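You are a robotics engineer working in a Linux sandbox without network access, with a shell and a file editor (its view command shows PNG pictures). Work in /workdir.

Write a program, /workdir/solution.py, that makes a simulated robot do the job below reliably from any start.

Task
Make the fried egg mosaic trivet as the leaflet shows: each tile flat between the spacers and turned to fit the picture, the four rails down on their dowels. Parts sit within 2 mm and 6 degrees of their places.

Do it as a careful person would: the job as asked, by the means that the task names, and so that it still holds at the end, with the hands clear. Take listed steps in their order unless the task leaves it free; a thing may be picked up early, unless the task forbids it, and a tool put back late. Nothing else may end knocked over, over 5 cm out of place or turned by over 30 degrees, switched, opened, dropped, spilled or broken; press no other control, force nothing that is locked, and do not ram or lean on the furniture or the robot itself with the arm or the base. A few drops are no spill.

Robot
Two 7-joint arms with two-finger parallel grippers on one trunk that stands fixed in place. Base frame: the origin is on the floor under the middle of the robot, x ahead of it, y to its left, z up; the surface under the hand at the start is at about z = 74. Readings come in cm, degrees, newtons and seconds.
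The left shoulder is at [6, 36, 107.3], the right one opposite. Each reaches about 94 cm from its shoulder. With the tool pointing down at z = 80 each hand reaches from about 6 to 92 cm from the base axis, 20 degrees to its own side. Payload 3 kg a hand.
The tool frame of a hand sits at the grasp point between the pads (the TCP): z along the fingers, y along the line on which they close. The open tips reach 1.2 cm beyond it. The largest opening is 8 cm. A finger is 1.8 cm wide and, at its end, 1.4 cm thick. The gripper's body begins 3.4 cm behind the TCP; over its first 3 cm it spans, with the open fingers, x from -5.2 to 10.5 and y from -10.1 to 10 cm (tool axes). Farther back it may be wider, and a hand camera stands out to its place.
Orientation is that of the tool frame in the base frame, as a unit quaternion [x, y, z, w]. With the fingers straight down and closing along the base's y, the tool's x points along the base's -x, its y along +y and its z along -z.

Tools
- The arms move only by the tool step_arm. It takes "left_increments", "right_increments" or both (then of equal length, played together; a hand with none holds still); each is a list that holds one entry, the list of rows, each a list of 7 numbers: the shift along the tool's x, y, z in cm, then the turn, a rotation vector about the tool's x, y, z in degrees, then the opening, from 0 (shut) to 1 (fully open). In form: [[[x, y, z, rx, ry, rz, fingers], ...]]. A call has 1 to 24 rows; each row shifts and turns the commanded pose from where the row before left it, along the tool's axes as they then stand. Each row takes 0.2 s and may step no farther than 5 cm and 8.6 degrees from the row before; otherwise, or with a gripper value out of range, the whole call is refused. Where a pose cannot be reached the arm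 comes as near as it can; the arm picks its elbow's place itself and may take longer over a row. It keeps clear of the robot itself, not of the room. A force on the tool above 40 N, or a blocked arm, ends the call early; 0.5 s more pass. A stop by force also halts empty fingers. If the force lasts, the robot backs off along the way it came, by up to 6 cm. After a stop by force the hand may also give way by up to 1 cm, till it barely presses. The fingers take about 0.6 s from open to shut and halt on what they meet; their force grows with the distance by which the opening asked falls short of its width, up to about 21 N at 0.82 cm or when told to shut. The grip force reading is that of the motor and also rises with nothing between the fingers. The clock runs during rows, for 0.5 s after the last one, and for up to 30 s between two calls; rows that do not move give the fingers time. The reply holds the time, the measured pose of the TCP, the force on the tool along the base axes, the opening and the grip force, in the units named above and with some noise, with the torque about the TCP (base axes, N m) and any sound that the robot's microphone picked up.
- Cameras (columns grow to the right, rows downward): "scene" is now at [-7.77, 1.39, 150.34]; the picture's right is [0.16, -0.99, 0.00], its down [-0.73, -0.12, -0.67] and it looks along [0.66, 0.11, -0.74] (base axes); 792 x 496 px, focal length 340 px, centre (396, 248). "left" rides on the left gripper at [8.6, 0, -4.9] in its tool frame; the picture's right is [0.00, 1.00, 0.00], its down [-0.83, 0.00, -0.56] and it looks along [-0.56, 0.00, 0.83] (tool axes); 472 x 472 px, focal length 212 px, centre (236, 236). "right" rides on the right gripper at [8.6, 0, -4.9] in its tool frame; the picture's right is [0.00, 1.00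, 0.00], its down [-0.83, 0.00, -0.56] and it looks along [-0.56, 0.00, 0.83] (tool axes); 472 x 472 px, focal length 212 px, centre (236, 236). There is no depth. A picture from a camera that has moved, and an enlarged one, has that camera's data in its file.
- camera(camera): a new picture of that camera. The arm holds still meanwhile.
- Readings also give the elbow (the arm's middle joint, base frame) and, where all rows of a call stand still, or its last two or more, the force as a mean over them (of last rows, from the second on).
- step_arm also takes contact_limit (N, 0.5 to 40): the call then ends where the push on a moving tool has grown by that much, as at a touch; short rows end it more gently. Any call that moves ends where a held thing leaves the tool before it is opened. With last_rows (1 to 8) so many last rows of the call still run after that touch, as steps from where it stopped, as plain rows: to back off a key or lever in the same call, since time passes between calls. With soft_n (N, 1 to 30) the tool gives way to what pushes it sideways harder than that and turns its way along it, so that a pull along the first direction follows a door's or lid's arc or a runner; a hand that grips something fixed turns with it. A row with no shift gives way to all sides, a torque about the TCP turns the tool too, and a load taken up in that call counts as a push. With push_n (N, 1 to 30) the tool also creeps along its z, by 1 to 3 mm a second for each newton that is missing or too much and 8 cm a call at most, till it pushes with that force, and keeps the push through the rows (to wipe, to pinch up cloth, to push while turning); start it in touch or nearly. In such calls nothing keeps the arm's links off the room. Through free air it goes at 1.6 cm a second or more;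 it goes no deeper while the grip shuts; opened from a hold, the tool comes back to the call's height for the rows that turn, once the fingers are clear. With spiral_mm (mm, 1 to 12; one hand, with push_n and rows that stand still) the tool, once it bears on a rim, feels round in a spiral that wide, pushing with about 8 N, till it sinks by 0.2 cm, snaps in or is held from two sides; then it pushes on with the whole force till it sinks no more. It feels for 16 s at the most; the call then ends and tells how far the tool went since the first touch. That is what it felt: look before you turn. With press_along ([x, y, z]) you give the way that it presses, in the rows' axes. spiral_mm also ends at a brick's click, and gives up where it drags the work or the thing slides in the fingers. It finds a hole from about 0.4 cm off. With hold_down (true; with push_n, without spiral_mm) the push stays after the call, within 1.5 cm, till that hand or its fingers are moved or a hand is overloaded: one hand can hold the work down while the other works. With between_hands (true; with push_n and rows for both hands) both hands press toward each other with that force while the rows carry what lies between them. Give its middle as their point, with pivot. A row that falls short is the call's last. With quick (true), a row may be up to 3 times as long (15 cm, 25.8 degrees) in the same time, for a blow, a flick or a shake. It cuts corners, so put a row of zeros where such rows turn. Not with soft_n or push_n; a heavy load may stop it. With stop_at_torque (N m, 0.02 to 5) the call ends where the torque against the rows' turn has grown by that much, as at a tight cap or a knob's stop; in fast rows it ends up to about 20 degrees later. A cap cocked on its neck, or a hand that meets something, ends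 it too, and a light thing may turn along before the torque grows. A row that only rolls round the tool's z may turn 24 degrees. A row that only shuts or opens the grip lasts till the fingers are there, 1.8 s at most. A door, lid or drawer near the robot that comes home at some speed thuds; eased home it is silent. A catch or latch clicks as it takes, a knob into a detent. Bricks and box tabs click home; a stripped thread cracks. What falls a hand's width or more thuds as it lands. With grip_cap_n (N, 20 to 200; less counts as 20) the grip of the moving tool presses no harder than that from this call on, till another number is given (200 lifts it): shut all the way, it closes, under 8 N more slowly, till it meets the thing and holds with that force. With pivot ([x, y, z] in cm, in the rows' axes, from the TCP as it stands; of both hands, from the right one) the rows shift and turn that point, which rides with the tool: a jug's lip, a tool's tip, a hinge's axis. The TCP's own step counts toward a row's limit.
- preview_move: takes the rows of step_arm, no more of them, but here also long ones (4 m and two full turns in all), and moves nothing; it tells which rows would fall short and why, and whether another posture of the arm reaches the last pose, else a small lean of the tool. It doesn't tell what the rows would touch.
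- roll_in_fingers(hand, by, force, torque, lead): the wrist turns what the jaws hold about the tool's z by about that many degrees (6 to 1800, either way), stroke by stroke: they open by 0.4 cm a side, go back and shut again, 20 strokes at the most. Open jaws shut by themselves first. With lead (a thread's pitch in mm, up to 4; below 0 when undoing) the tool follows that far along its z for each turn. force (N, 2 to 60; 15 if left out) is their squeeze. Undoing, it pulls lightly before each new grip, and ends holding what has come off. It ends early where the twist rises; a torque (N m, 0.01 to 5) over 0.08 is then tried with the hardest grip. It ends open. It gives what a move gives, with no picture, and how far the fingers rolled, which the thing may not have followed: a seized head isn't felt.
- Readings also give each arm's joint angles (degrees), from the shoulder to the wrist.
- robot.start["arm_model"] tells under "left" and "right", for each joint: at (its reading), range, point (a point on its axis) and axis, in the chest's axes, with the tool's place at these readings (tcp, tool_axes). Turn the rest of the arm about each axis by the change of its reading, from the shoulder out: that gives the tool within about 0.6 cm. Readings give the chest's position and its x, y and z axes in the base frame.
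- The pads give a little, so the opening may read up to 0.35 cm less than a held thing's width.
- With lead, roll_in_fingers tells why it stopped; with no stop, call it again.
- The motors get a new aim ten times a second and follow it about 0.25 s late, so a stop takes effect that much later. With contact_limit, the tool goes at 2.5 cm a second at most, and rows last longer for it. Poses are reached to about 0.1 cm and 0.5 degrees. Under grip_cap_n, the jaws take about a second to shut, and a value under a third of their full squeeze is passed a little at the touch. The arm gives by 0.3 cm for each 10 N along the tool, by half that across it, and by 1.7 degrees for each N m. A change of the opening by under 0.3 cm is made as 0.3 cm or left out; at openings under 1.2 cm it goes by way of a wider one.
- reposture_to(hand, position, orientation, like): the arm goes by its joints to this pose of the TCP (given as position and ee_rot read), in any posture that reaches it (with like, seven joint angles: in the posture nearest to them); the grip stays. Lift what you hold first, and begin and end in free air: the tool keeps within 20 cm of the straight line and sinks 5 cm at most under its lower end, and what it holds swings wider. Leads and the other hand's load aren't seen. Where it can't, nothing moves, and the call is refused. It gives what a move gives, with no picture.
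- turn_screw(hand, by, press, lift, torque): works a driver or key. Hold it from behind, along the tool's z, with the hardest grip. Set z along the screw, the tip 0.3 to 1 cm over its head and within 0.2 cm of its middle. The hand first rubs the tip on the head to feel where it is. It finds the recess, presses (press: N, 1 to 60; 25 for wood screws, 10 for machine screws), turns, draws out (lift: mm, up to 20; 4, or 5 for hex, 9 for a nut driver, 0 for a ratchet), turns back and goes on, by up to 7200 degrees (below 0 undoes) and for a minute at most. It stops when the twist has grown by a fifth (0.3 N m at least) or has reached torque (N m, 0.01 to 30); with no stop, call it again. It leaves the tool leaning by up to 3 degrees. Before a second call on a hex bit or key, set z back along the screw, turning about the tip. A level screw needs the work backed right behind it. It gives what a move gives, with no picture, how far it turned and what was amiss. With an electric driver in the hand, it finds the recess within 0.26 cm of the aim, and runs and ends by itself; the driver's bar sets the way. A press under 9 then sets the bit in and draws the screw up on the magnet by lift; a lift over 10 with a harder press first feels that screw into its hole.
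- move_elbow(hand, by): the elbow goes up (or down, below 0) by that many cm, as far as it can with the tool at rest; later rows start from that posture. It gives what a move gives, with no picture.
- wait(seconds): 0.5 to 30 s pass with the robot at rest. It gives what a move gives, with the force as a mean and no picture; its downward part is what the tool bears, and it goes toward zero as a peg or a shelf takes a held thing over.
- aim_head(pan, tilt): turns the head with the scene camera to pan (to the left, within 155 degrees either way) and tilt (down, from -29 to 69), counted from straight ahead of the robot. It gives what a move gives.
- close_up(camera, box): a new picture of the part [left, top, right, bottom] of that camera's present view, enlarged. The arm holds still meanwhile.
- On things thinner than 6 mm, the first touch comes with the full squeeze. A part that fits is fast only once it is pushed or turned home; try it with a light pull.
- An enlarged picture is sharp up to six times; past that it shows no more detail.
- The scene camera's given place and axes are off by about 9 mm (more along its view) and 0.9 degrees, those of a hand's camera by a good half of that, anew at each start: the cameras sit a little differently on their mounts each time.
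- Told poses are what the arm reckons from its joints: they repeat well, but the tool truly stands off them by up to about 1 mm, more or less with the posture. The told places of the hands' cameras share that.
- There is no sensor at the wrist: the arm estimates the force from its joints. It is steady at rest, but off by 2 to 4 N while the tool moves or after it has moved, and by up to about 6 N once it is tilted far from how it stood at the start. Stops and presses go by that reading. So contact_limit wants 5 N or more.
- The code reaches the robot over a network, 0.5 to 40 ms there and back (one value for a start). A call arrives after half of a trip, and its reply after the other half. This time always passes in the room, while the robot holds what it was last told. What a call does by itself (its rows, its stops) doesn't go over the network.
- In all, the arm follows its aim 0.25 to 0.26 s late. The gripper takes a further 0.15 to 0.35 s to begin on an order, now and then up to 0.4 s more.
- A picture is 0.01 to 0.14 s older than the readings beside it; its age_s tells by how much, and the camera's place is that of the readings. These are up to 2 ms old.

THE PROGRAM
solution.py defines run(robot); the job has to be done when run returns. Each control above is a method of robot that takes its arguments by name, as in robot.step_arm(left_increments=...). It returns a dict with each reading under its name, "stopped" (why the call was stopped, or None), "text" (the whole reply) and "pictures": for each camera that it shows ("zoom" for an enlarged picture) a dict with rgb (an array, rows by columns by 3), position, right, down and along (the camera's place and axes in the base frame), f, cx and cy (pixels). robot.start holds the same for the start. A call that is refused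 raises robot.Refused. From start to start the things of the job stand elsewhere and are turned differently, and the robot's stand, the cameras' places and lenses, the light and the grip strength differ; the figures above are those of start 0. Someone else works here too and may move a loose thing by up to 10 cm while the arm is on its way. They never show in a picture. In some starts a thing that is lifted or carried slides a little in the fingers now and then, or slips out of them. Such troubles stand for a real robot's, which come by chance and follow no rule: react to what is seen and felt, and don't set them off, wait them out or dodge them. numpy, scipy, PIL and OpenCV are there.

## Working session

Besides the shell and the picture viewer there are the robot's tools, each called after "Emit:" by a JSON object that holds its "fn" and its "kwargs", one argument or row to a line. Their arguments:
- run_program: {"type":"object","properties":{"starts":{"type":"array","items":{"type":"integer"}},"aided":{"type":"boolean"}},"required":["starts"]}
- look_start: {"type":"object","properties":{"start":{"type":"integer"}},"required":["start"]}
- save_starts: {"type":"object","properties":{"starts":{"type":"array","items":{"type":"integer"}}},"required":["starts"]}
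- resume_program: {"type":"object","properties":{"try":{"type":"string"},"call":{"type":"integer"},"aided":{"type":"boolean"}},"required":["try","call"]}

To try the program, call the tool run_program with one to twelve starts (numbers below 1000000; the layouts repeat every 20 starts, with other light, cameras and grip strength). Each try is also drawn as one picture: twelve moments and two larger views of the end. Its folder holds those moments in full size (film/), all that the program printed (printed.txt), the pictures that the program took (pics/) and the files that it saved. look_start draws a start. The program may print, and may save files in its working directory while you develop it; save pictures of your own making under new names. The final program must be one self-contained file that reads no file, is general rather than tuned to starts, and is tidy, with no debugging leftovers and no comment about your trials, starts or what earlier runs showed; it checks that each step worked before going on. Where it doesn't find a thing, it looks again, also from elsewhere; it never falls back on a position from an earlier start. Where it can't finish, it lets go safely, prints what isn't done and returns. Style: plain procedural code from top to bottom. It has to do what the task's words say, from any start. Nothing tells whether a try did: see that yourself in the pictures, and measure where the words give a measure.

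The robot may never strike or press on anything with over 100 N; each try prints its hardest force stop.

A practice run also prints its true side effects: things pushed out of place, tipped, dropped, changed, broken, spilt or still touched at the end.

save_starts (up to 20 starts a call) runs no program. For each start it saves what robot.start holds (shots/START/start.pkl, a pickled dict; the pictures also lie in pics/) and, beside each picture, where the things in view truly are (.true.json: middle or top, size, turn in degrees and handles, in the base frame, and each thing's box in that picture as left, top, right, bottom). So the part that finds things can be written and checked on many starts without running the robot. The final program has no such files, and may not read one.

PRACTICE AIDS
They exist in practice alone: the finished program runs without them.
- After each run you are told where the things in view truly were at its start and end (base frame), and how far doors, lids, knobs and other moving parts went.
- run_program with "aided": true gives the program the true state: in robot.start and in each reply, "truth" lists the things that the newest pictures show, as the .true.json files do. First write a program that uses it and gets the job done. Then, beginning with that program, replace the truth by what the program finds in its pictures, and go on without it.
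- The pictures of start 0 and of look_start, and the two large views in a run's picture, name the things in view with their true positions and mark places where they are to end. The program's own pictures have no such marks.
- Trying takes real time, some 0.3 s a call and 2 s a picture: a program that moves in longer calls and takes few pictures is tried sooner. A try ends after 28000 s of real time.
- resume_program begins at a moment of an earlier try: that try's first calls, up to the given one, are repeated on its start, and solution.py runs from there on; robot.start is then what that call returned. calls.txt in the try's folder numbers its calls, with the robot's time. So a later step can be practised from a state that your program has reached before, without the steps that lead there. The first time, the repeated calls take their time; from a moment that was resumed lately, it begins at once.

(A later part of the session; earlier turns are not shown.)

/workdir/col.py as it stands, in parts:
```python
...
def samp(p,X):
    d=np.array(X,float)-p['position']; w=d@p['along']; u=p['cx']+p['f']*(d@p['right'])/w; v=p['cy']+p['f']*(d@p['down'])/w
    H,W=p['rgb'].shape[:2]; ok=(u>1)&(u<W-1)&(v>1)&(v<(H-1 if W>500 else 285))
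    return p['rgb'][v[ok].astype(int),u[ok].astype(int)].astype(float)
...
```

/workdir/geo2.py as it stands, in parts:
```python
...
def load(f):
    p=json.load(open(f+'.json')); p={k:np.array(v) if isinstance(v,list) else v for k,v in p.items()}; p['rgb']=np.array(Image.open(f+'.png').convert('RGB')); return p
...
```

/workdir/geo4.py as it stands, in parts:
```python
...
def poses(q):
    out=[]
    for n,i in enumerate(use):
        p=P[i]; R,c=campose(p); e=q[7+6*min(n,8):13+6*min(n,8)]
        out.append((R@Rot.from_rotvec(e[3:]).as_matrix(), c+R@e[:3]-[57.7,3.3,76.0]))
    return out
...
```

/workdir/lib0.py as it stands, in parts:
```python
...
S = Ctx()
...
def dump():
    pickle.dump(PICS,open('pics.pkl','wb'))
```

```bash
cd /workdir; mkdir -p src; cat > src/a_head.py <<'E'
"""Build the fried egg mosaic trivet in the order of its leaflet.

Lengths are in cm. A pose is a 4 x 4 matrix. The frame of the base, of a tile and of a rail
has its origin in the middle of the top face, with z up; a rail's x runs along it.
"""
import cv2
import numpy as np
from scipy.ndimage import gaussian_filter1d, maximum_filter
from scipy.optimize import least_squares
from scipy.spatial.transform import Rotation

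# The kit.
PLATE_HALF = 9.78
PLATE_THICK = 1.0
PLATE_OVER_MAT = 1.2
PLATE_Z_GUESS = 76.0
PITCH = 4.0
SPACER_PROFILE = np.array([[0.145, 0.0], [0.145, 0.18], [0.04, 0.35]])
RAIL_LINE = 9.03
RAIL_SHIFT = 0.8
DOWEL_APART = 12.0
DOWEL_RADIUS = 0.3
DOWEL_HEIGHT = 1.1
HOLE_RADIUS = 0.35
TILE = np.array([3.6, 3.6, 0.9])
RAIL = np.array([17.9, 1.5, 1.3])
SIZE = {"yolk": TILE, "edge": TILE, "corner": TILE, "rail": RAIL}
TILE_KINDS = ("yolk", "edge", "corner")
TILE_ROUNDING = 0.025
ARC_RADIUS = {"yolk": 3.15, "corner": 2.2}
STRIPE_FROM = 0.4
LEAFLET_LEAN = np.radians(30.0)

# The robot.
HANDS = ("left", "right")
SIDE = {"left": 1.0, "right": -1.0}
TIP = 1.25
FINGER_HALF_WIDTH = 0.9
FINGER_THICK = 1.4

# Mixes of red, green and blue that fall across an edge, from the named colour outward.
FALLS = {
    "white": (0.35, 0.0, 0.65),
    "yellow": (0.4, 0.4, -0.8),
    "blue": (-0.7, 0.0, 0.7),
    "wood": (1.2, -1.2, 0.0),
    "spacer": (-0.7, 0.0, 0.7),
    "hole": (-0.6, -0.4, 0.0),
    "any": (0.0, 0.0, 0.0),
}


# ---------------------------------------------------------------- poses

def pose_at(x=0.0, y=0.0, z=0.0, yaw=0.0):
    """A level pose, turned by yaw degrees about the vertical."""
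    c, s = np.cos(np.radians(yaw)), np.sin(np.radians(yaw))
    return np.array([[c, -s, 0, x], [s, c, 0, y], [0, 0, 1, z], [0, 0, 0, 1.0]])


def pose_of(shift, turn=(0.0, 0.0, 0.0)):
    """The pose with this shift and this rotation vector (degrees)."""
    pose = np.eye(4)
    pose[:3, :3] = cv2.Rodrigues(np.radians(np.asarray(turn, float)))[0]
    pose[:3, 3] = shift
    return pose


def six_of(pose):
    """Shift and rotation vector (degrees) of a pose."""
    return np.r_[pose[:3, 3], Rotation.from_matrix(pose[:3, :3]).as_rotvec(degrees=True)]


def inverse(pose):
    result = np.eye(4)
    result[:3, :3] = pose[:3, :3].T
    result[:3, 3] = -pose[:3, :3].T @ pose[:3, 3]
    return result


def apply(pose, points):
    return np.asarray(points, float) @ pose[:3, :3].T + pose[:3, 3]


def yaw_of(pose):
    return np.degrees(np.arctan2(pose[1, 0], pose[0, 0]))


def tilt_of(pose):
    return np.degrees(np.arccos(np.clip(abs(pose[2, 2]), 0, 1)))


def levelled(pose, z):
    return pose_at(pose[0, 3], pose[1, 3], z, yaw_of(pose))


def raised(pose, by):
    return pose_at(z=by) @ pose


def apart(a, b):
    """Horizontal distance between two poses."""
    return float(np.hypot(*(a[:2, 3] - b[:2, 3])))


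def wrap(angle, period=360.0):
    return (angle + period / 2) % period - period / 2


def grid_of(xs, ys, z=0.0):
    x, y = np.meshgrid(xs, ys, indexing="ij")
    return np.stack([x, y, np.full(x.shape, float(z))], -1)


POINTING_DOWN = pose_of((0, 0, 0), (0, 180, 0))


# ---------------------------------------------------------------- the kit's model

def leaflet_steps():
    """The slots of each step of the leaflet; the robot faces the base's near side."""
    def slot(name, kind, x, y, yaw, quarter):
        local = pose_at(yaw=90 * quarter) @ pose_at(x, y, SIZE[kind][2], yaw)
        return {"name": name, "kind": kind, "local": local, "filled": False, "tries": 0}

    sides = {"left": 0, "near": 1, "right": 2, "far": 3}
    corners = {"far left": 0, "near left": 1, "near right": 2, "far right": 3}
    inner, outer = PITCH / 2, 1.5 * PITCH

    def edges(*names):
        return [slot(f"{name} edge tile {n + 1}", "edge", x, outer, 0, sides[name])
                for name in names for n, x in enumerate((-inner, inner))]

    def rails(*names):
        return [slot(f"{name} rail", "rail", -RAIL_SHIFT, RAIL_LINE, 0, sides[name])
                for name in names]

    return [
        [slot(f"{name} yolk tile", "yolk", inner, inner, 0, k) for name, k in corners.items()],
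        edges("far", "left"),
        edges("near", "right"),
        [slot(f"{name} corner tile", "corner", outer, outer, 0, k) for name, k in corners.items()],
        rails("near", "right"),
        rails("far", "left"),
    ]


DOWELS = np.array([apply(pose_at(yaw=90 * k), (end * DOWEL_APART / 2 - RAIL_SHIFT, RAIL_LINE, 0))
                   for k in range(4) for end in (-1, 1)])


def paint_depth(kind, points):
    """How far points of a tile's face lie inside its coloured part (below 0: in the white)."""
    if kind == "edge":
        return points[..., 1] - STRIPE_FROM
    radius = np.hypot(points[..., 0] + TILE[0] / 2, points[..., 1] + TILE[1] / 2)
    return (ARC_RADIUS[kind] - radius) * (1 if kind == "yolk" else -1)


def paint_of(kind):
    return "yellow" if kind == "yolk" else "blue"


def edge_samples(points, outward, colours, weight=1.0):
    """Rows of: point, level direction across the edge, colour mix that falls that way, weight."""
    rows = np.empty((len(points), 10))
    rows[:, :3], rows[:, 3:6], rows[:, 9] = points, outward, weight
    rows[:, 6:9] = FALLS[colours] if isinstance(colours, str) else [FALLS[c] for c in colours]
    return rows


def moved_samples(pose, rows, weight=1.0):
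    return np.c_[apply(pose, rows[:, :3]), rows[:, 3:6] @ pose[:3, :3].T, rows[:, 6:9],
                 rows[:, 9] * weight]


def circle_samples(centre, radius, colour, angles, inward=False):
    across = np.c_[np.cos(angles), np.sin(angles), np.zeros(len(angles))]
    return edge_samples(np.asarray(centre) + radius * across, -across if inward else across, colour)


def tile_edges(kind):
    """The rim of a tile's face and the border of its paint."""
    half = TILE[0] / 2
    rim = grid_of([half - TILE_ROUNDING], np.linspace(-1.6, 1.6, 17), -TILE_ROUNDING)[0]
    rows = []
    for k in range(4):
        turn = pose_at(yaw=90 * k)
        points = apply(turn, rim)
        points = points[np.abs(paint_depth(kind, points)) > 0.15]
        colours = np.where(paint_depth(kind, points) > 0, paint_of(kind), "white")
        rows.append(edge_samples(points, turn[:3, 0], colours))
    if kind == "edge":
        border = grid_of(np.linspace(-1.6, 1.6, 21), [STRIPE_FROM])[:, 0]
        rows.append(edge_samples(border, (0, -1, 0), "blue"))
    else:
        rows.append(circle_samples((-half, -half, 0), ARC_RADIUS[kind], paint_of(kind),
                                   np.linspace(0.1, np.pi / 2 - 0.1, 21), kind == "corner"))
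    return np.vstack(rows)


def rail_edges():
    """The rim of a rail's top face and its two holes."""
    rows = []
    for end in (-1, 1):
        side = grid_of(np.linspace(-8.6, 8.6, 36), [end * RAIL[1] / 2])[:, 0]
        rows.append(edge_samples(side, (0, end, 0), "any"))
        tip = grid_of([end * RAIL[0] / 2], np.linspace(-0.55, 0.55, 8))[0]
        rows.append(edge_samples(tip, (end, 0, 0), "any"))
        rows.append(circle_samples((end * DOWEL_APART / 2, 0, 0), HOLE_RADIUS, "hole",
                                   np.arange(16) * np.pi / 8))
    return np.vstack(rows)


PART_EDGES = {"rail": rail_edges(), **{kind: tile_edges(kind) for kind in TILE_KINDS}}


def base_edges(eye, spacers):
    """The outline of the plate and, if asked for, of the spacers, as seen from this point."""
    rows = []
    cells = np.concatenate([(k - 1.5) * PITCH + np.linspace(-1.3, 1.3, 6) for k in range(4)])
    for k in range(4):
        turn = pose_at(yaw=90 * k)
        ahead, _, height = apply(inverse(turn), eye)
        faces_eye = ahead > PLATE_HALF
        outline = grid_of([PLATE_HALF], np.linspace(-9.5, 9.5, 48), -PLATE_THICK * faces_eye)[0]
        side = [edge_samples(outline, (1, 0, 0), "wood", 0.4 if faces_eye else 1.0)]
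        for line in np.arange(-2, 3) * PITCH if spacers else ():
            slopes = (line + SPACER_PROFILE[:, 0] - ahead) / (height - SPACER_PROFILE[:, 1])
            out, z = SPACER_PROFILE[np.argmax(slopes)]
            side.append(edge_samples(grid_of([line + out], cells, z)[0], (1, 0, 0), "spacer"))
        rows.append(moved_samples(turn, np.vstack(side)))
    return np.vstack(rows)


def part_box(kind, pose, margin=0.0):
    """A box is its pose, its low corner and its high corner."""
    size = SIZE[kind]
    return pose, size * (-0.5, -0.5, -1) - margin, size * (0.5, 0.5, 0) + margin


def dowel_boxes(base):
    reach = DOWEL_RADIUS + 0.08
    return [(base, dowel - (reach, reach, 0), dowel + (reach, reach, DOWEL_HEIGHT + 0.05))
            for dowel in DOWELS]


def hand_boxes(tool, opening):
    """The gripper's body and the tip and shank of each finger."""
    boxes = [(tool, np.array([-5.2, -10.1, -12.0]), np.array([3.3, 10.1, -3.25]))]
    for side in (tool, tool @ pose_at(yaw=180)):
        pad = opening / 2
        boxes.append((side, np.array([-1.0, pad - 0.03, -0.9]), np.array([1.0, pad + 1.55, TIP + 0.05])))
        boxes.append((side, np.array([-1.2, pad + 0.3, -3.4]), np.array([1.2, pad + 2.9, -0.3])))
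    return boxes


def hidden(eye, points, boxes):
    """Which points have one of the boxes between them and the eye."""
    result = np.zeros(points.shape[:-1], bool)
    for pose, low, high in boxes:
        back = inverse(pose)
        start = apply(back, eye)
        ray = apply(back, points) - start
        ray[np.abs(ray) < 1e-9] = 1e-9
        a, b = (low - start) / ray, (high - start) / ray
        enter, leave = np.minimum(a, b).max(-1), np.maximum(a, b).min(-1)
        result |= (enter < leave) & (enter < 0.999) & (leave > 0)
    return result

E
cat > src/b_vision.py <<'E'

# ---------------------------------------------------------------- pictures

def view_of(picture, mount=np.eye(4), tint=(1.0, 1.0, 1.0), blockers=()):
    """A picture with its camera's corrected pose and with colours in which the mat is grey."""
    told = np.eye(4)
    axes = np.stack([picture["right"], picture["down"], picture["along"]], 1)
    told[:3, :3] = Rotation.from_matrix(axes).as_matrix()
    told[:3, 3] = picture["position"]
    rgb = cv2.GaussianBlur(picture["rgb"].astype(np.float32), (0, 0), 0.6) / np.float32(tint)
    return {"rgb": rgb, "told": told, "camera": told @ mount, "f": picture["f"],
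            "centre": np.array([picture["cx"], picture["cy"]]), "blockers": list(blockers)}


def project(view, points):
    """Pixels and depths of points."""
    local = apply(inverse(view["camera"]), points)
    depth = np.maximum(local[..., 2], 1e-3)
    return view["centre"] + view["f"] * local[..., :2] / depth[..., None], depth


def in_sight(view, points, boxes=()):
    pixels, depth = project(view, points)
    size = np.array(view["rgb"].shape[1::-1])
    inside = (pixels > 3).all(-1) & (pixels < size - 3).all(-1) & (depth > 1)
    return inside & ~hidden(view["camera"][:3, 3], points, view["blockers"] + list(boxes))


def colours_at(view, pixels):
    """The colours at a two-dimensional array of pixels."""
    where = np.clip(pixels - 0.5, -9, 9999).astype(np.float32)
    return cv2.remap(view["rgb"], where, None, cv2.INTER_CUBIC, borderMode=cv2.BORDER_REPLICATE)


def chroma(rgb):
    """Logarithms of red and of blue against green."""
    logs = np.log(np.maximum(rgb, 0) + 4)
    return logs[..., 0] - logs[..., 1], logs[..., 2] - logs[..., 1]


def mat_tint(picture):
    """The colour of the green mat in this camera, scaled to a green of 1; None if not in view."""
    view = view_of(picture)
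    points = grid_of(np.arange(30, 95, 0.7), np.arange(-45, 60, 0.7), PLATE_Z_GUESS)
    rgb = colours_at(view, project(view, points)[0])[in_sight(view, points)]
    red, blue = chroma(rgb)
    green = (red < -0.02) & (blue < -0.08) & (red + blue < -0.2) & (rgb[:, 1] > 40)
    if green.sum() < 300:
        return None
    green &= red < np.median(red[green]) + 0.05
    return np.median(rgb[green] / rgb[green][:, 1:2], 0)


def ramp(value, none, full):
    return np.clip((value - none) / (full - none), 0, 1)


def colour_classes(rgb):
    """How much each colour looks like each material, from 0 to 1, whatever its brightness."""
    red, blue = chroma(rgb)
    lit = ramp(rgb.max(-1), 25, 45)
    bluish = ramp(blue - red, 0.22, 0.45)
    return {
        "mat": ramp(red, 0.11, 0.06) * ramp(blue, 0.15, 0.09),
        "white": ramp(red, -0.06, 0.02) * ramp(blue, -0.08, 0.04) * ramp(red + blue, 0.08, 0.18)
        * ramp(red, 0.4, 0.3) * (1 - bluish) * lit,
        "blue": bluish * ramp(blue, 0.25, 0.4) * lit,
        "yellow": ramp(blue, -0.3, -0.6) * ramp(red, -0.02, 0.06) * ramp(rgb[..., 1], 50, 80),
        "wood": ramp(red, 0.1, 0.2) * ramp(red - blue, 0.2, 0.35) * ramp(blue, -0.95, -0.7) * lit,
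    }


def plan_view(view, centre, half, z, step):
    """The picture laid onto a level plane around centre, with a map for each material."""
    points = grid_of(centre[0] + np.arange(-half[0], half[0], step),
                     centre[1] + np.arange(-half[1], half[1], step), z)
    rgb = colours_at(view, project(view, points)[0])
    seen = in_sight(view, points)
    maps = {name: (value * seen).astype(np.float32) for name, value in colour_classes(rgb).items()}
    light = np.maximum(rgb[..., 1], 1)
    mat_mean = (light * maps["mat"]).sum() / max(maps["mat"].sum(), 1) or 100.0
    mat_light = ((cv2.GaussianBlur(light * maps["mat"], (0, 0), 2.0 / step) + 0.02 * mat_mean)
                 / (cv2.GaussianBlur(maps["mat"], (0, 0), 2.0 / step) + 0.02))
    return {**maps, "points": points, "seen": seen, "light": light, "step": step,
            "over_mat": light / mat_light}


def stencil(step, reach, yaw):
    """A square of points around the origin, in the axes of a thing turned by yaw."""
    span = np.arange(-round(reach / step), round(reach / step) + 1) * step
    return apply(pose_at(yaw=-yaw), grid_of(span, span))


def outside_by(points, half):
    """How far points lie outside a rectangle with these half sides."""
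    return (np.abs(points[..., :2]) - half).max(-1)


def mean_under(image, mask):
    kernel = (mask / mask.sum()).astype(np.float32)
    return cv2.filter2D(image.astype(np.float32), -1, kernel, borderType=cv2.BORDER_CONSTANT)


def peaks(score, least, spacing):
    """Indices of the local maxima of a map that are at least spacing apart, the best first."""
    found = []
    tops = np.argwhere((score >= least) & (score == maximum_filter(score, 5)))
    for top in sorted(map(tuple, tops), key=lambda index: -score[index]):
        if all(np.hypot(top[0] - i, top[1] - j) >= spacing for i, j in found):
            found.append(top)
    return found


# ---------------------------------------------------------------- fitting models to edges

def find_edges(view, rows, reach):
    """For each sample: the pixel of the strongest edge within reach, its normal, its contrast."""
    points, outward = rows[:, :3], rows[:, 3:6]
    pixels, depth = project(view, points)
    along = project(view, points + 0.01 * np.cross((0, 0, 1), outward))[0] - pixels
    along /= np.linalg.norm(along, axis=1, keepdims=True) + 1e-12
    normal = along[:, ::-1] * (1, -1)
    normal *= np.sign(((project(view, points + 0.01 * outward)[0] - pixels) * normal).sum(1))[:, None]
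    step = np.maximum(reach * view["f"] / depth, 2.0) / 16
    line = pixels[:, None] + (step[:, None] * np.arange(-22, 23))[..., None] * normal[:, None]
    profile = np.mean([colours_at(view, line + k * along[:, None]) for k in (-1, 0, 1)], 0)
    slope = gaussian_filter1d(profile, 2.0, axis=1, order=1)[:, 6:-6]
    mix = rows[:, 6:9]
    fall = np.where(mix.any(1)[:, None], -np.einsum("nsc,nc->ns", slope, mix),
                    np.linalg.norm(slope, axis=2) * 0.6)
    best = np.argmax(fall * (1 - 0.4 * np.linspace(-1, 1, 33) ** 2), 1)
    index = np.clip(best, 1, 31)
    before, top, after = (fall[np.arange(len(rows)), index + k] for k in (-1, 0, 1))
    shift = np.clip(0.5 * (before - after) / np.minimum(before - 2 * top + after, -1e-6), -1, 1)
    contrast = top * np.hypot(5.0, 2.5 / step) * (best == index)
    return pixels + ((index - 16 + shift) * step)[:, None] * normal, normal, contrast


def fit_model(views, guess, edges_for, spread, reaches, boxes_for=lambda pose: ()):
    """The pose at which a model's edges lie on those of the pictures, and the share that does.

    edges_for(eye, reach) gives the model's samples. spread tells how far the guess may be off,
    in cm and degrees along the model's axes. The search narrows through the reaches.
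    """
    def pose_with(change):
        return guess @ pose_of(change[:3], change[3:])

    def misses(change, matches):
        pose = pose_with(change)
        return np.concatenate([((project(view, apply(pose, points))[0] - pixels) * normals).sum(1) / noise
                               for view, points, pixels, normals, noise in matches])

    change, prior, share = np.zeros(6), np.diag(1 / np.square(spread)), 0.0
    for reach in reaches:
        pose, matches, weights, expected = pose_with(change), [], [], 0.0
        for view in views:
            rows = edges_for(apply(inverse(pose), view["camera"][:3, 3]), reach)
            rows = rows[in_sight(view, apply(pose, rows[:, :3]), boxes_for(pose))]
            if len(rows) < 8:
                continue
            pixels, normals, contrast = find_edges(view, moved_samples(pose, rows), reach)
            noise = 0.4 + 0.015 * view["f"] / project(view, apply(pose, rows[:, :3]))[1]
            matches.append((view, rows[:, :3], pixels, normals, noise))
            weights.append(rows[:, 9] * ramp(contrast, 6, 20))
            expected += rows[:, 9].sum()
        if not matches:
            return guess, 0.0
        weights = np.concatenate(weights)
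        for scale in np.geomspace(max(1.0, 12 * reach), max(1.0, 3 * reach), 4):
            miss = misses(change, matches)
            slopes = np.stack([(misses(change + 1e-3 * axis, matches) - miss) / 1e-3
                               for axis in np.eye(6)], 1)
            weighted = slopes.T * weights / (1 + (miss / scale) ** 2) ** 2
            change -= np.linalg.solve(weighted @ slopes + prior, weighted @ miss + prior @ change)
        share = (weights * (np.abs(misses(change, matches)) < 1.5)).sum() / expected
    return pose_with(change), share


def fit_part(views, kind, guess, spread, reaches, boxes=()):
    return fit_model(views, guess, lambda eye, reach: PART_EDGES[kind], spread, reaches,
                     lambda pose: boxes)


def fit_base(view, guess, filled, spread, reaches, boxes=()):
    """Fit the base, helped by the parts in its filled slots, which have some play."""
    def edges_for(eye, reach):
        rows = [base_edges(eye, reach < 0.6)]
        if reach < 0.3:
            rows += [moved_samples(slot["local"], PART_EDGES[slot["kind"]], 0.1) for slot in filled]
        return np.vstack(rows)

    def boxes_for(base):
        parts = [part_box(slot["kind"], base @ slot["local"], -0.04) for slot in filled]
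        return parts + dowel_boxes(base) + list(boxes)

    return fit_model([view], guess, edges_for, spread, reaches, boxes_for)


def face_match(view, kind, pose, boxes=()):
    """How well the picture shows the colours of this part's top face, from 0 to 1."""
    if kind == "rail":
        points = grid_of(np.r_[-8:-6.9:0.5, -5:5.1:0.5, 7:8.1:0.5], (-0.4, 0, 0.4))
        regions = {"wood": np.ones(points.shape[:2], bool)}
    else:
        points = grid_of(*[np.linspace(-1.55, 1.55, 14)] * 2)
        depth = paint_depth(kind, points)
        regions = {paint_of(kind): depth > 0.12, "white": depth < -0.12}
    points = apply(pose, points)
    seen = in_sight(view, points, boxes)
    classes = colour_classes(colours_at(view, project(view, points)[0]))
    if any((region & seen).sum() < 0.3 * region.sum() for region in regions.values()):
        return 0.0
    return float(np.mean([classes[name][region & seen].mean() for name, region in regions.items()]))


# ---------------------------------------------------------------- finding things

def spot_base(view, centre, half, z):
    """The rough pose of a wooden square rim on the mat, or None."""
    plan = plan_view(view, centre, half, z, 0.3)
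    best = (0.0, None)
    for yaw in range(-45, 45, 3):
        out = outside_by(stencil(0.3, 17, yaw), PLATE_HALF)
        rim, ring = (out < 0) & (out > -1.5), (out > 0.3) & (out < 2.2)
        rim_seen, ring_seen = (np.maximum(mean_under(plan["seen"], m), 0.6) for m in (rim, ring))
        score = (mean_under(plan["wood"], rim) / rim_seen
                 * mean_under(plan["seen"] - plan["wood"], ring) / ring_seen)
        top = np.unravel_index(np.argmax(score), score.shape)
        if score[top] > best[0]:
            best = (score[top], pose_at(*plan["points"][top], yaw))
    return best[1] if best[0] > 0.4 else None


def tile_stencils(step):
    """Every kind and turn of a tile, with weights for the white, yellow and blue maps."""
    names, weights = [], []
    for kind in TILE_KINDS:
        for yaw in range(0, 360, 6):
            points = stencil(step, 3.2, yaw)
            out, depth = outside_by(points, TILE[0] / 2), paint_depth(kind, points)
            ring = (out > 0.1) & (out < 0.45)
            layers = {name: -0.3 * ring / ring.sum() for name in ("white", "yellow", "blue")}
            for name, region in (("white", depth < 0), (paint_of(kind), depth > 0)):
                layers[name] += 0.5 * (region & (out < 0)) / (region & (out < 0)).sum()
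            names.append((kind, yaw))
            weights.append(np.stack(list(layers.values())).ravel())
    return names, np.float32(weights)


PLAN_STEP = 0.2
TILE_NAMES, TILE_WEIGHTS = tile_stencils(PLAN_STEP)


def spot_tiles(plan):
    """Rough kinds and poses of the tiles whose faces lie in the plane of the plan view."""
    white = plan["white"] * ramp(plan["over_mat"], 1.25, 1.6)
    maps = np.float32([white, plan["yellow"], plan["blue"]])
    glazed = maps.sum(0).clip(0, 1)
    round_face = np.linalg.norm(stencil(PLAN_STEP, 2.0, 0), axis=-1)
    fill = mean_under(glazed, round_face < 1.7) + 0.3 * mean_under(glazed, round_face < 2.0)
    size, slack = len(stencil(PLAN_STEP, 3.2, 0)), 5
    padded = np.pad(maps, [(0, 0)] + [(size // 2 + slack, size // 2 + slack)] * 2)
    windows = np.lib.stride_tricks.sliding_window_view(padded, (3, size, size))[0]
    found = []
    for i, j in peaks(cv2.GaussianBlur(fill, (0, 0), 2), 0.7, 1.5 / PLAN_STEP):
        patches = windows[i:i + 2 * slack + 1, j:j + 2 * slack + 1]
        scores = patches.reshape(2 * slack + 1, 2 * slack + 1, -1) @ TILE_WEIGHTS.T
        di, dj, best = np.unravel_index(np.argmax(scores), scores.shape)
        kind, yaw = TILE_NAMES[best]
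        place = plan["points"][i, j] + PLAN_STEP * np.array([di - slack, dj - slack, 0])
        found.append({"kind": kind, "pose": pose_at(*place, yaw), "score": scores.max()})
    found = [tile for tile in found if tile["score"] > 0.42]
    kept = []
    for tile in sorted(found, key=lambda tile: -tile["score"]):
        if all(apart(tile["pose"], other["pose"]) > 3.0 for other in kept):
            kept.append(tile)
    return kept


def spot_rails(plan):
    """Rough poses of the rails whose top faces lie in the plane of the plan view."""
    wood = plan["wood"] * (0.6 + 0.4 * ramp(plan["over_mat"], 0.6, 1.0))
    scores = []
    for yaw in range(0, 180, 4):
        out = outside_by(stencil(PLAN_STEP, 10.6, yaw), RAIL[:2] / 2)
        scores.append(mean_under(wood, out < 0) - 0.7 * mean_under(wood, (out > 0.2) & (out < 1.4)))
    score, turn = np.max(scores, 0), np.argmax(scores, 0) * 4
    found = []
    for top in peaks(score, 0.6, 1.2 / PLAN_STEP):
        pose = pose_at(*plan["points"][top], turn[top])
        if all(outside_by(apply(inverse(rail["pose"]), pose[:3, 3]), RAIL[:2] / 2) > 0.7
               for rail in found):
            found.append({"kind": "rail", "pose": pose, "score": score[top]})
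    return found


def spot_leaflet(views, base, table_z):
    """The pose of the leaflet's foot, with x toward its back, or None."""
    rises = []
    for view in views:
        plan = plan_view(view, base[:2, 3] + (23, 0), (13, 36), table_z, 0.25)
        usable = plan["seen"] & (cv2.GaussianBlur(plan["white"], (0, 0), 1) > 0.4)
        light = np.log(plan["light"])
        rise = np.zeros(light.shape)
        rise[2:-2] = (light[4:] - light[:-4]) * (usable[4:] & usable[:-4])
        rises.append(rise.clip(-0.4, 0.4))
    rise, points = np.max(rises, 0), plan["points"]
    best = (0.0, None)
    for yaw in np.arange(-20, 20.1, 1.0):
        local = stencil(0.25, 21, yaw)
        line = (np.abs(local[..., 0]) < 0.25) & (np.abs(local[..., 1]) < 20)
        score = mean_under(rise, line)
        top = np.unravel_index(np.argmax(score), score.shape)
        if score[top] > best[0]:
            best = (score[top], pose_at(*points[top], yaw))
    return best[1] if best[0] > 0.1 else None


def solve_mount(sightings, mount, base, plate_z):
    """The camera's offset from its told pose, and the base's pose, that fit all sightings.

    A sighting is the told pose of the camera and the base's pose in the true camera's axes.
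    """
    def unpack(values):
        return (mount @ pose_of(values[:3], values[3:6]),
                pose_at(base[0, 3] + values[6], base[1, 3] + values[7], plate_z,
                        yaw_of(base) + values[8]))

    def misses(values):
        offset, pose = unpack(values)
        errors = [six_of(inverse(pose) @ told @ offset @ seen) for told, seen in sightings]
        return np.r_[(np.array(errors) / ([0.06] * 3 + [0.2] * 3)).ravel(), values[:6] / 2.0]

    solution = least_squares(misses, np.zeros(9), loss="soft_l1", f_scale=2.0)
    return *unpack(solution.x), float(np.sqrt(np.mean(solution.fun[:-6] ** 2)))

E
cat > t_cal.py <<'E'
import pickle, sys, time, json
exec(open('src/a_head.py').read()+open('src/b_vision.py').read())
np.set_printoptions(suppress=True,linewidth=160)
def toolpose(p):
    T=np.eye(4); T[:3,:3]=Rotation.from_quat(p['quat']).as_matrix(); T[:3,3]=p['tcp']; return T
out={}
for s,d in [(2,'runs/005_start2')]+[(s,f'runs/006_start{s}') for s in (0,5,6,9,10,13,14)]:
    st=pickle.load(open(f'shots/{s}/start.pkl','rb')); P=pickle.load(open(d+'/pics.pkl','rb'))
    T=json.load(open(f'shots/{s}/pics/000_scene.true.json'))['things']
    t0=time.time(); pic=st['pictures']['scene']; b0=spot_base(view_of(pic,tint=mat_tint(pic)),(62,5),(38,45),76); t1=time.time()
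    print(s,T[0]['centre'],T[0]['yaw']+90,'scene',b0[:2,3].round(1),round(yaw_of(b0)),round(t1-t0,2))
    for h,Q in (('left',P[:4]),('right',P[4:])):
        tint=mat_tint(Q[0]); S=[];S2=[];sh=[]
        for p in Q:
            v=view_of(p,tint=tint,blockers=hand_boxes(toolpose(p),8))
            g=spot_base(v,b0[:2,3],(20,20),76)
            B,share=fit_base(v,g,[],[2,2,2,2,2,4],(1.4,1.0,.7,.4,.25,.15,.1))
            S.append((v['told'],inverse(v['camera'])@B)); S2.append((toolpose(p)@inverse(toolpose(Q[0]))@S[0][0],S[-1][1])); sh.append(round(float(share),2))
        m,B,e=solve_mount(S,np.eye(4),b0,76.0); m2,B2,e2=solve_mount(S2,np.eye(4),b0,76.0)
        print('  ',h,tint.round(2),sh,six_of(m).round(2),B[:2,3].round(2),round(yaw_of(B),2),'rms',round(e,2),'| tcp',B2[:2,3].round(2),round(e2,2),round(time.time()-t1,1)); t1=time.time()
        out[s,h]=(d,tint,m,B)
pickle.dump(out,open('tmp/cal.pkl','wb'))
E
python3 t_cal.py
```

```text
2 [57.7, 3.3, 75.9] 0.0 scene [58.2  2. ] 0 0.41
   left [0.87 1.   0.78] [0.81, 1.0, 1.0, 0.98] [-0.09  0.33 -0.33 -0.06 -0.08  0.07] [57.71  3.37] -0.31 rms 0.48 | tcp [57.67  3.25] 0.38 1.1
   right [0.88 1.   0.77] [0.9, 0.98, 0.99, 0.99] [-0.21  0.04  0.31  0.42  0.14 -0.33] [57.69  3.32] -0.44 rms 0.48 | tcp [57.79  3.27] 0.5 1.1
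0 [69.3, 2.7, 75.9] -1.0 scene [68.4  3.2] 0 0.41
   left [0.89 1.   0.74] [0.78, 1.0, 0.99, 0.96] [-0.24 -0.25  0.97  0.65  0.09 -0.09] [69.34  2.76] -0.79 rms 0.62 | tcp [69.29  2.8 ] 0.56 1.1
   right [0.9  1.   0.72] [0.78, 0.82, 0.94, 0.95] [-0.02 -0.32  0.04  0.22 -0.19 -0.03] [69.24  2.81] -0.79 rms 0.74 | tcp [69.29  2.72] 0.71 1.1
5 [51.8, 13.8, 75.9] -2.0 scene [52.8 13.4] -3 0.41
   left [0.86 1.   0.82] [0.93, 1.0, 1.0, 1.0] [-0.01  0.06 -0.27 -0.24 -0.15  0.03] [51.71 13.79] -2.2 rms 0.42 | tcp [51.77 13.82] 0.39 1.1
   right [0.86 1.   0.8 ] [0.93, 1.0, 1.0, 0.99] [-0.54 -0.11  0.38 -0.16  0.02 -0.  ] [51.75 13.72] -2.2 rms 0.35 | tcp [51.78 13.87] 0.4 1.1
6 [57.9, 10.5, 75.9] 1.0 scene [54.6 10.7] 0 0.4
   left [0.89 1.   0.73] [0.75, 0.94, 0.93, 0.92] [ 0.01 -0.17 -0.18 -0.1   0.07 -0.47] [57.81 10.59] 0.73 rms 0.81 | tcp [57.94 10.57] 0.87 1.1
   right [0.87 1.   0.74] [0.78, 0.95, 0.91, 0.91] [0.2  0.27 0.06 0.17 0.15 0.33] [57.8  10.44] 0.44 rms 0.46 | tcp [57.93 10.55] 0.49 1.1
9 [67.3, 4.6, 75.9] -2.0 scene [68.4  5. ] 0 0.4
   left [0.86 1.   0.8 ] [0.95, 1.0, 1.0, 1.0] [-0.62 -0.44 -0.4  -0.11 -0.46  0.3 ] [67.31  4.59] -1.74 rms 0.33 | tcp [67.33  4.63] 0.28 1.1
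   right [0.91 1.   0.75] [0.82, 0.91, 0.97, 0.96] [-0.41 -0.28  0.52 -0.12 -0.18  0.12] [67.41  4.51] -1.57 rms 0.54 | tcp [67.37  4.56] 0.52 1.1
10 [56.8, 3.1, 75.9] 0.0 scene [55.8  4.7] 0 0.39
   left [0.92 1.   0.73] [0.75, 0.95, 0.94, 0.53] [-1.94  1.49 -0.06  0.51  0.35 -1.15] [58.96  0.95] 0.91 rms 6.69 | tcp [58.87  0.97] 6.77 1.1
   right [0.83 1.   0.77] [0.93, 0.98, 0.21, 0.99] [-0.11 -0.08  1.89  0.44 -0.38 -0.14] [56.83  3.24] -0.66 rms 22.92 | tcp [56.8   3.12] 22.84 1.1
13 [68.8, -0.5, 75.9] 3.0 scene [67.2 -1.6] 3 0.39
   left [0.9  1.   0.75] [0.72, 0.99, 0.99, 0.9] [-0.17  0.4   0.35  0.34 -0.26 -0.05] [68.78 -0.52] 2.83 rms 0.58 | tcp [68.8  -0.46] 0.61 1.0
   right [0.84 1.   0.76] [0.92, 0.93, 0.97, 1.0] [-0.16 -0.35  0.4   0.16 -0.13 -0.38] [68.84 -0.61] 2.75 rms 0.3 | tcp [68.85 -0.5 ] 0.29 1.1
14 [66.8, 4.7, 75.9] 0.0 scene [66.6  3.8] 0 0.39
   left [0.88 1.   0.8 ] [0.92, 1.0, 1.0, 1.0] [-0.26 -0.05 -0.35 -0.48 -0.09  0.1 ] [66.79  4.72] -0.32 rms 0.29 | tcp [66.77  4.75] 0.34 1.1
   right [0.86 1.   0.82] [0.87, 0.96, 1.0, 0.99] [-0.25 -0.24 -0.68  0.48  0.02 -0.13] [66.88  4.79] -0.27 rms 0.47 | tcp [66.77  4.76] 0.46 1.1
```

```bash
cd /workdir && ls && cat src/a_head.py
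```

```text
col.py
geo1.py
geo2.py
geo3.py
geo4.py
geo5.py
geo6.py
lib0.py
pics
runs
sheet.py
shots
solution.py
src
start0
t_cal.py
tmp
"""Build the fried egg mosaic trivet in the order of its leaflet.

Lengths are in cm. A pose is a 4 x 4 matrix. The frame of the base, of a tile and of a rail
has its origin in the middle of the top face, with z up; a rail's x runs along it.
"""
import cv2
import numpy as np
from scipy.ndimage import gaussian_filter1d, maximum_filter
from scipy.optimize import least_squares
from scipy.spatial.transform import Rotation

# The kit.
PLATE_HALF = 9.78
PLATE_THICK = 1.0
PLATE_OVER_MAT = 1.2
PLATE_Z_GUESS = 76.0
PITCH = 4.0
SPACER_PROFILE = np.array([[0.145, 0.0], [0.145, 0.18], [0.04, 0.35]])
RAIL_LINE = 9.03
RAIL_SHIFT = 0.8
DOWEL_APART = 12.0
DOWEL_RADIUS = 0.3
DOWEL_HEIGHT = 1.1
HOLE_RADIUS = 0.35
TILE = np.array([3.6, 3.6, 0.9])
RAIL = np.array([17.9, 1.5, 1.3])
SIZE = {"yolk": TILE, "edge": TILE, "corner": TILE, "rail": RAIL}
TILE_KINDS = ("yolk", "edge", "corner")
TILE_ROUNDING = 0.025
ARC_RADIUS = {"yolk": 3.15, "corner": 2.2}
STRIPE_FROM = 0.4
LEAFLET_LEAN = np.radians(30.0)

# The robot.
HANDS = ("left", "right")
SIDE = {"left": 1.0, "right": -1.0}
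TIP = 1.25
FINGER_HALF_WIDTH = 0.9
FINGER_THICK = 1.4

# Mixes of red, green and blue that fall across an edge, from the named colour outward.
FALLS = {
    "white": (0.35, 0.0, 0.65),
    "yellow": (0.4, 0.4, -0.8),
    "blue": (-0.7, 0.0, 0.7),
    "wood": (1.2, -1.2, 0.0),
    "spacer": (-0.7, 0.0, 0.7),
    "hole": (-0.6, -0.4, 0.0),
    "any": (0.0, 0.0, 0.0),
}


# ---------------------------------------------------------------- poses

def pose_at(x=0.0, y=0.0, z=0.0, yaw=0.0):
    """A level pose, turned by yaw degrees about the vertical."""
    c, s = np.cos(np.radians(yaw)), np.sin(np.radians(yaw))
    return np.array([[c, -s, 0, x], [s, c, 0, y], [0, 0, 1, z], [0, 0, 0, 1.0]])


def pose_of(shift, turn=(0.0, 0.0, 0.0)):
    """The pose with this shift and this rotation vector (degrees)."""
    pose = np.eye(4)
    pose[:3, :3] = cv2.Rodrigues(np.radians(np.asarray(turn, float)))[0]
    pose[:3, 3] = shift
    return pose


def six_of(pose):
    """Shift and rotation vector (degrees) of a pose."""
    return np.r_[pose[:3, 3], Rotation.from_matrix(pose[:3, :3]).as_rotvec(degrees=True)]


def inverse(pose):
    result = np.eye(4)
    result[:3, :3] = pose[:3, :3].T
    result[:3, 3] = -pose[:3, :3].T @ pose[:3, 3]
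    return result


def apply(pose, points):
    return np.asarray(points, float) @ pose[:3, :3].T + pose[:3, 3]


def yaw_of(pose):
    return np.degrees(np.arctan2(pose[1, 0], pose[0, 0]))


def tilt_of(pose):
    return np.degrees(np.arccos(np.clip(abs(pose[2, 2]), 0, 1)))


def levelled(pose, z):
    return pose_at(pose[0, 3], pose[1, 3], z, yaw_of(pose))


def raised(pose, by):
    return pose_at(z=by) @ pose


def apart(a, b):
    """Horizontal distance between two poses."""
    return float(np.hypot(*(a[:2, 3] - b[:2, 3])))


def wrap(angle, period=360.0):
    return (angle + period / 2) % period - period / 2


def grid_of(xs, ys, z=0.0):
    x, y = np.meshgrid(xs, ys, indexing="ij")
    return np.stack([x, y, np.full(x.shape, float(z))], -1)


POINTING_DOWN = pose_of((0, 0, 0), (0, 180, 0))


# ---------------------------------------------------------------- the kit's model

def leaflet_steps():
    """The slots of each step of the leaflet; the robot faces the base's near side."""
    def slot(name, kind, x, y, yaw, quarter):
        local = pose_at(yaw=90 * quarter) @ pose_at(x, y, SIZE[kind][2], yaw)
        return {"name": name, "kind": kind, "local": local, "filled": False, "tries": 0}

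    sides = {"left": 0, "near": 1, "right": 2, "far": 3}
    corners = {"far left": 0, "near left": 1, "near right": 2, "far right": 3}
    inner, outer = PITCH / 2, 1.5 * PITCH

    def edges(*names):
        return [slot(f"{name} edge tile {n + 1}", "edge", x, outer, 0, sides[name])
                for name in names for n, x in enumerate((-inner, inner))]

    def rails(*names):
        return [slot(f"{name} rail", "rail", -RAIL_SHIFT, RAIL_LINE, 0, sides[name])
                for name in names]

    return [
        [slot(f"{name} yolk tile", "yolk", inner, inner, 0, k) for name, k in corners.items()],
        edges("far", "left"),
        edges("near", "right"),
        [slot(f"{name} corner tile", "corner", outer, outer, 0, k) for name, k in corners.items()],
        rails("near", "right"),
        rails("far", "left"),
    ]


DOWELS = np.array([apply(pose_at(yaw=90 * k), (end * DOWEL_APART / 2 - RAIL_SHIFT, RAIL_LINE, 0))
                   for k in range(4) for end in (-1, 1)])


def paint_depth(kind, points):
    """How far points of a tile's face lie inside its coloured part (below 0: in the white)."""
    if kind == "edge":
        return points[..., 1] - STRIPE_FROM
    radius = np.hypot(points[..., 0] + TILE[0] / 2, points[..., 1] + TILE[1] / 2)
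    return (ARC_RADIUS[kind] - radius) * (1 if kind == "yolk" else -1)


def paint_of(kind):
    return "yellow" if kind == "yolk" else "blue"


def edge_samples(points, outward, colours, weight=1.0):
    """Rows of: point, level direction across the edge, colour mix that falls that way, weight."""
    rows = np.empty((len(points), 10))
    rows[:, :3], rows[:, 3:6], rows[:, 9] = points, outward, weight
    rows[:, 6:9] = FALLS[colours] if isinstance(colours, str) else [FALLS[c] for c in colours]
    return rows


def moved_samples(pose, rows, weight=1.0):
    return np.c_[apply(pose, rows[:, :3]), rows[:, 3:6] @ pose[:3, :3].T, rows[:, 6:9],
                 rows[:, 9] * weight]


def circle_samples(centre, radius, colour, angles, inward=False):
    across = np.c_[np.cos(angles), np.sin(angles), np.zeros(len(angles))]
    return edge_samples(np.asarray(centre) + radius * across, -across if inward else across, colour)


def tile_edges(kind):
    """The rim of a tile's face and the border of its paint."""
    half = TILE[0] / 2
    rim = grid_of([half - TILE_ROUNDING], np.linspace(-1.6, 1.6, 17), -TILE_ROUNDING)[0]
    rows = []
    for k in range(4):
        turn = pose_at(yaw=90 * k)
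        points = apply(turn, rim)
        points = points[np.abs(paint_depth(kind, points)) > 0.15]
        colours = np.where(paint_depth(kind, points) > 0, paint_of(kind), "white")
        rows.append(edge_samples(points, turn[:3, 0], colours))
    if kind == "edge":
        border = grid_of(np.linspace(-1.6, 1.6, 21), [STRIPE_FROM])[:, 0]
        rows.append(edge_samples(border, (0, -1, 0), "blue"))
    else:
        rows.append(circle_samples((-half, -half, 0), ARC_RADIUS[kind], paint_of(kind),
                                   np.linspace(0.1, np.pi / 2 - 0.1, 21), kind == "corner"))
    return np.vstack(rows)


def rail_edges():
    """The rim of a rail's top face and its two holes."""
    rows = []
    for end in (-1, 1):
        side = grid_of(np.linspace(-8.6, 8.6, 36), [end * RAIL[1] / 2])[:, 0]
        rows.append(edge_samples(side, (0, end, 0), "any"))
        tip = grid_of([end * RAIL[0] / 2], np.linspace(-0.55, 0.55, 8))[0]
        rows.append(edge_samples(tip, (end, 0, 0), "any"))
        rows.append(circle_samples((end * DOWEL_APART / 2, 0, 0), HOLE_RADIUS, "hole",
                                   np.arange(16) * np.pi / 8))
    return np.vstack(rows)


PART_EDGES = {"rail": rail_edges(), **{kind: tile_edges(kind) for kind in TILE_KINDS}}


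def base_edges(eye, spacers):
    """The outline of the plate and, if asked for, of the spacers, as seen from this point."""
    rows = []
    cells = np.concatenate([(k - 1.5) * PITCH + np.linspace(-1.3, 1.3, 6) for k in range(4)])
    for k in range(4):
        turn = pose_at(yaw=90 * k)
        ahead, _, height = apply(inverse(turn), eye)
        faces_eye = ahead > PLATE_HALF
        outline = grid_of([PLATE_HALF], np.linspace(-9.5, 9.5, 48), -PLATE_THICK * faces_eye)[0]
        side = [edge_samples(outline, (1, 0, 0), "wood", 0.4 if faces_eye else 1.0)]
        for line in np.arange(-2, 3) * PITCH if spacers else ():
            slopes = (line + SPACER_PROFILE[:, 0] - ahead) / (height - SPACER_PROFILE[:, 1])
            out, z = SPACER_PROFILE[np.argmax(slopes)]
            side.append(edge_samples(grid_of([line + out], cells, z)[0], (1, 0, 0), "spacer"))
        rows.append(moved_samples(turn, np.vstack(side)))
    return np.vstack(rows)


def part_box(kind, pose, margin=0.0):
    """A box is its pose, its low corner and its high corner."""
    size = SIZE[kind]
    return pose, size * (-0.5, -0.5, -1) - margin, size * (0.5, 0.5, 0) + margin


def dowel_boxes(base):
    reach = DOWEL_RADIUS + 0.08
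    return [(base, dowel - (reach, reach, 0), dowel + (reach, reach, DOWEL_HEIGHT + 0.05))
            for dowel in DOWELS]


def hand_boxes(tool, opening):
    """The gripper's body and the tip and shank of each finger."""
    boxes = [(tool, np.array([-5.2, -10.1, -12.0]), np.array([3.3, 10.1, -3.25]))]
    for side in (tool, tool @ pose_at(yaw=180)):
        pad = opening / 2
        boxes.append((side, np.array([-1.0, pad - 0.03, -0.9]), np.array([1.0, pad + 1.55, TIP + 0.05])))
        boxes.append((side, np.array([-1.2, pad + 0.3, -3.4]), np.array([1.2, pad + 2.9, -0.3])))
    return boxes


def hidden(eye, points, boxes):
    """Which points have one of the boxes between them and the eye."""
    result = np.zeros(points.shape[:-1], bool)
    for pose, low, high in boxes:
        back = inverse(pose)
        start = apply(back, eye)
        ray = apply(back, points) - start
        ray[np.abs(ray) < 1e-9] = 1e-9
        a, b = (low - start) / ray, (high - start) / ray
        enter, leave = np.minimum(a, b).max(-1), np.maximum(a, b).min(-1)
        result |= (enter < leave) & (enter < 0.999) & (leave > 0)
    return result
```

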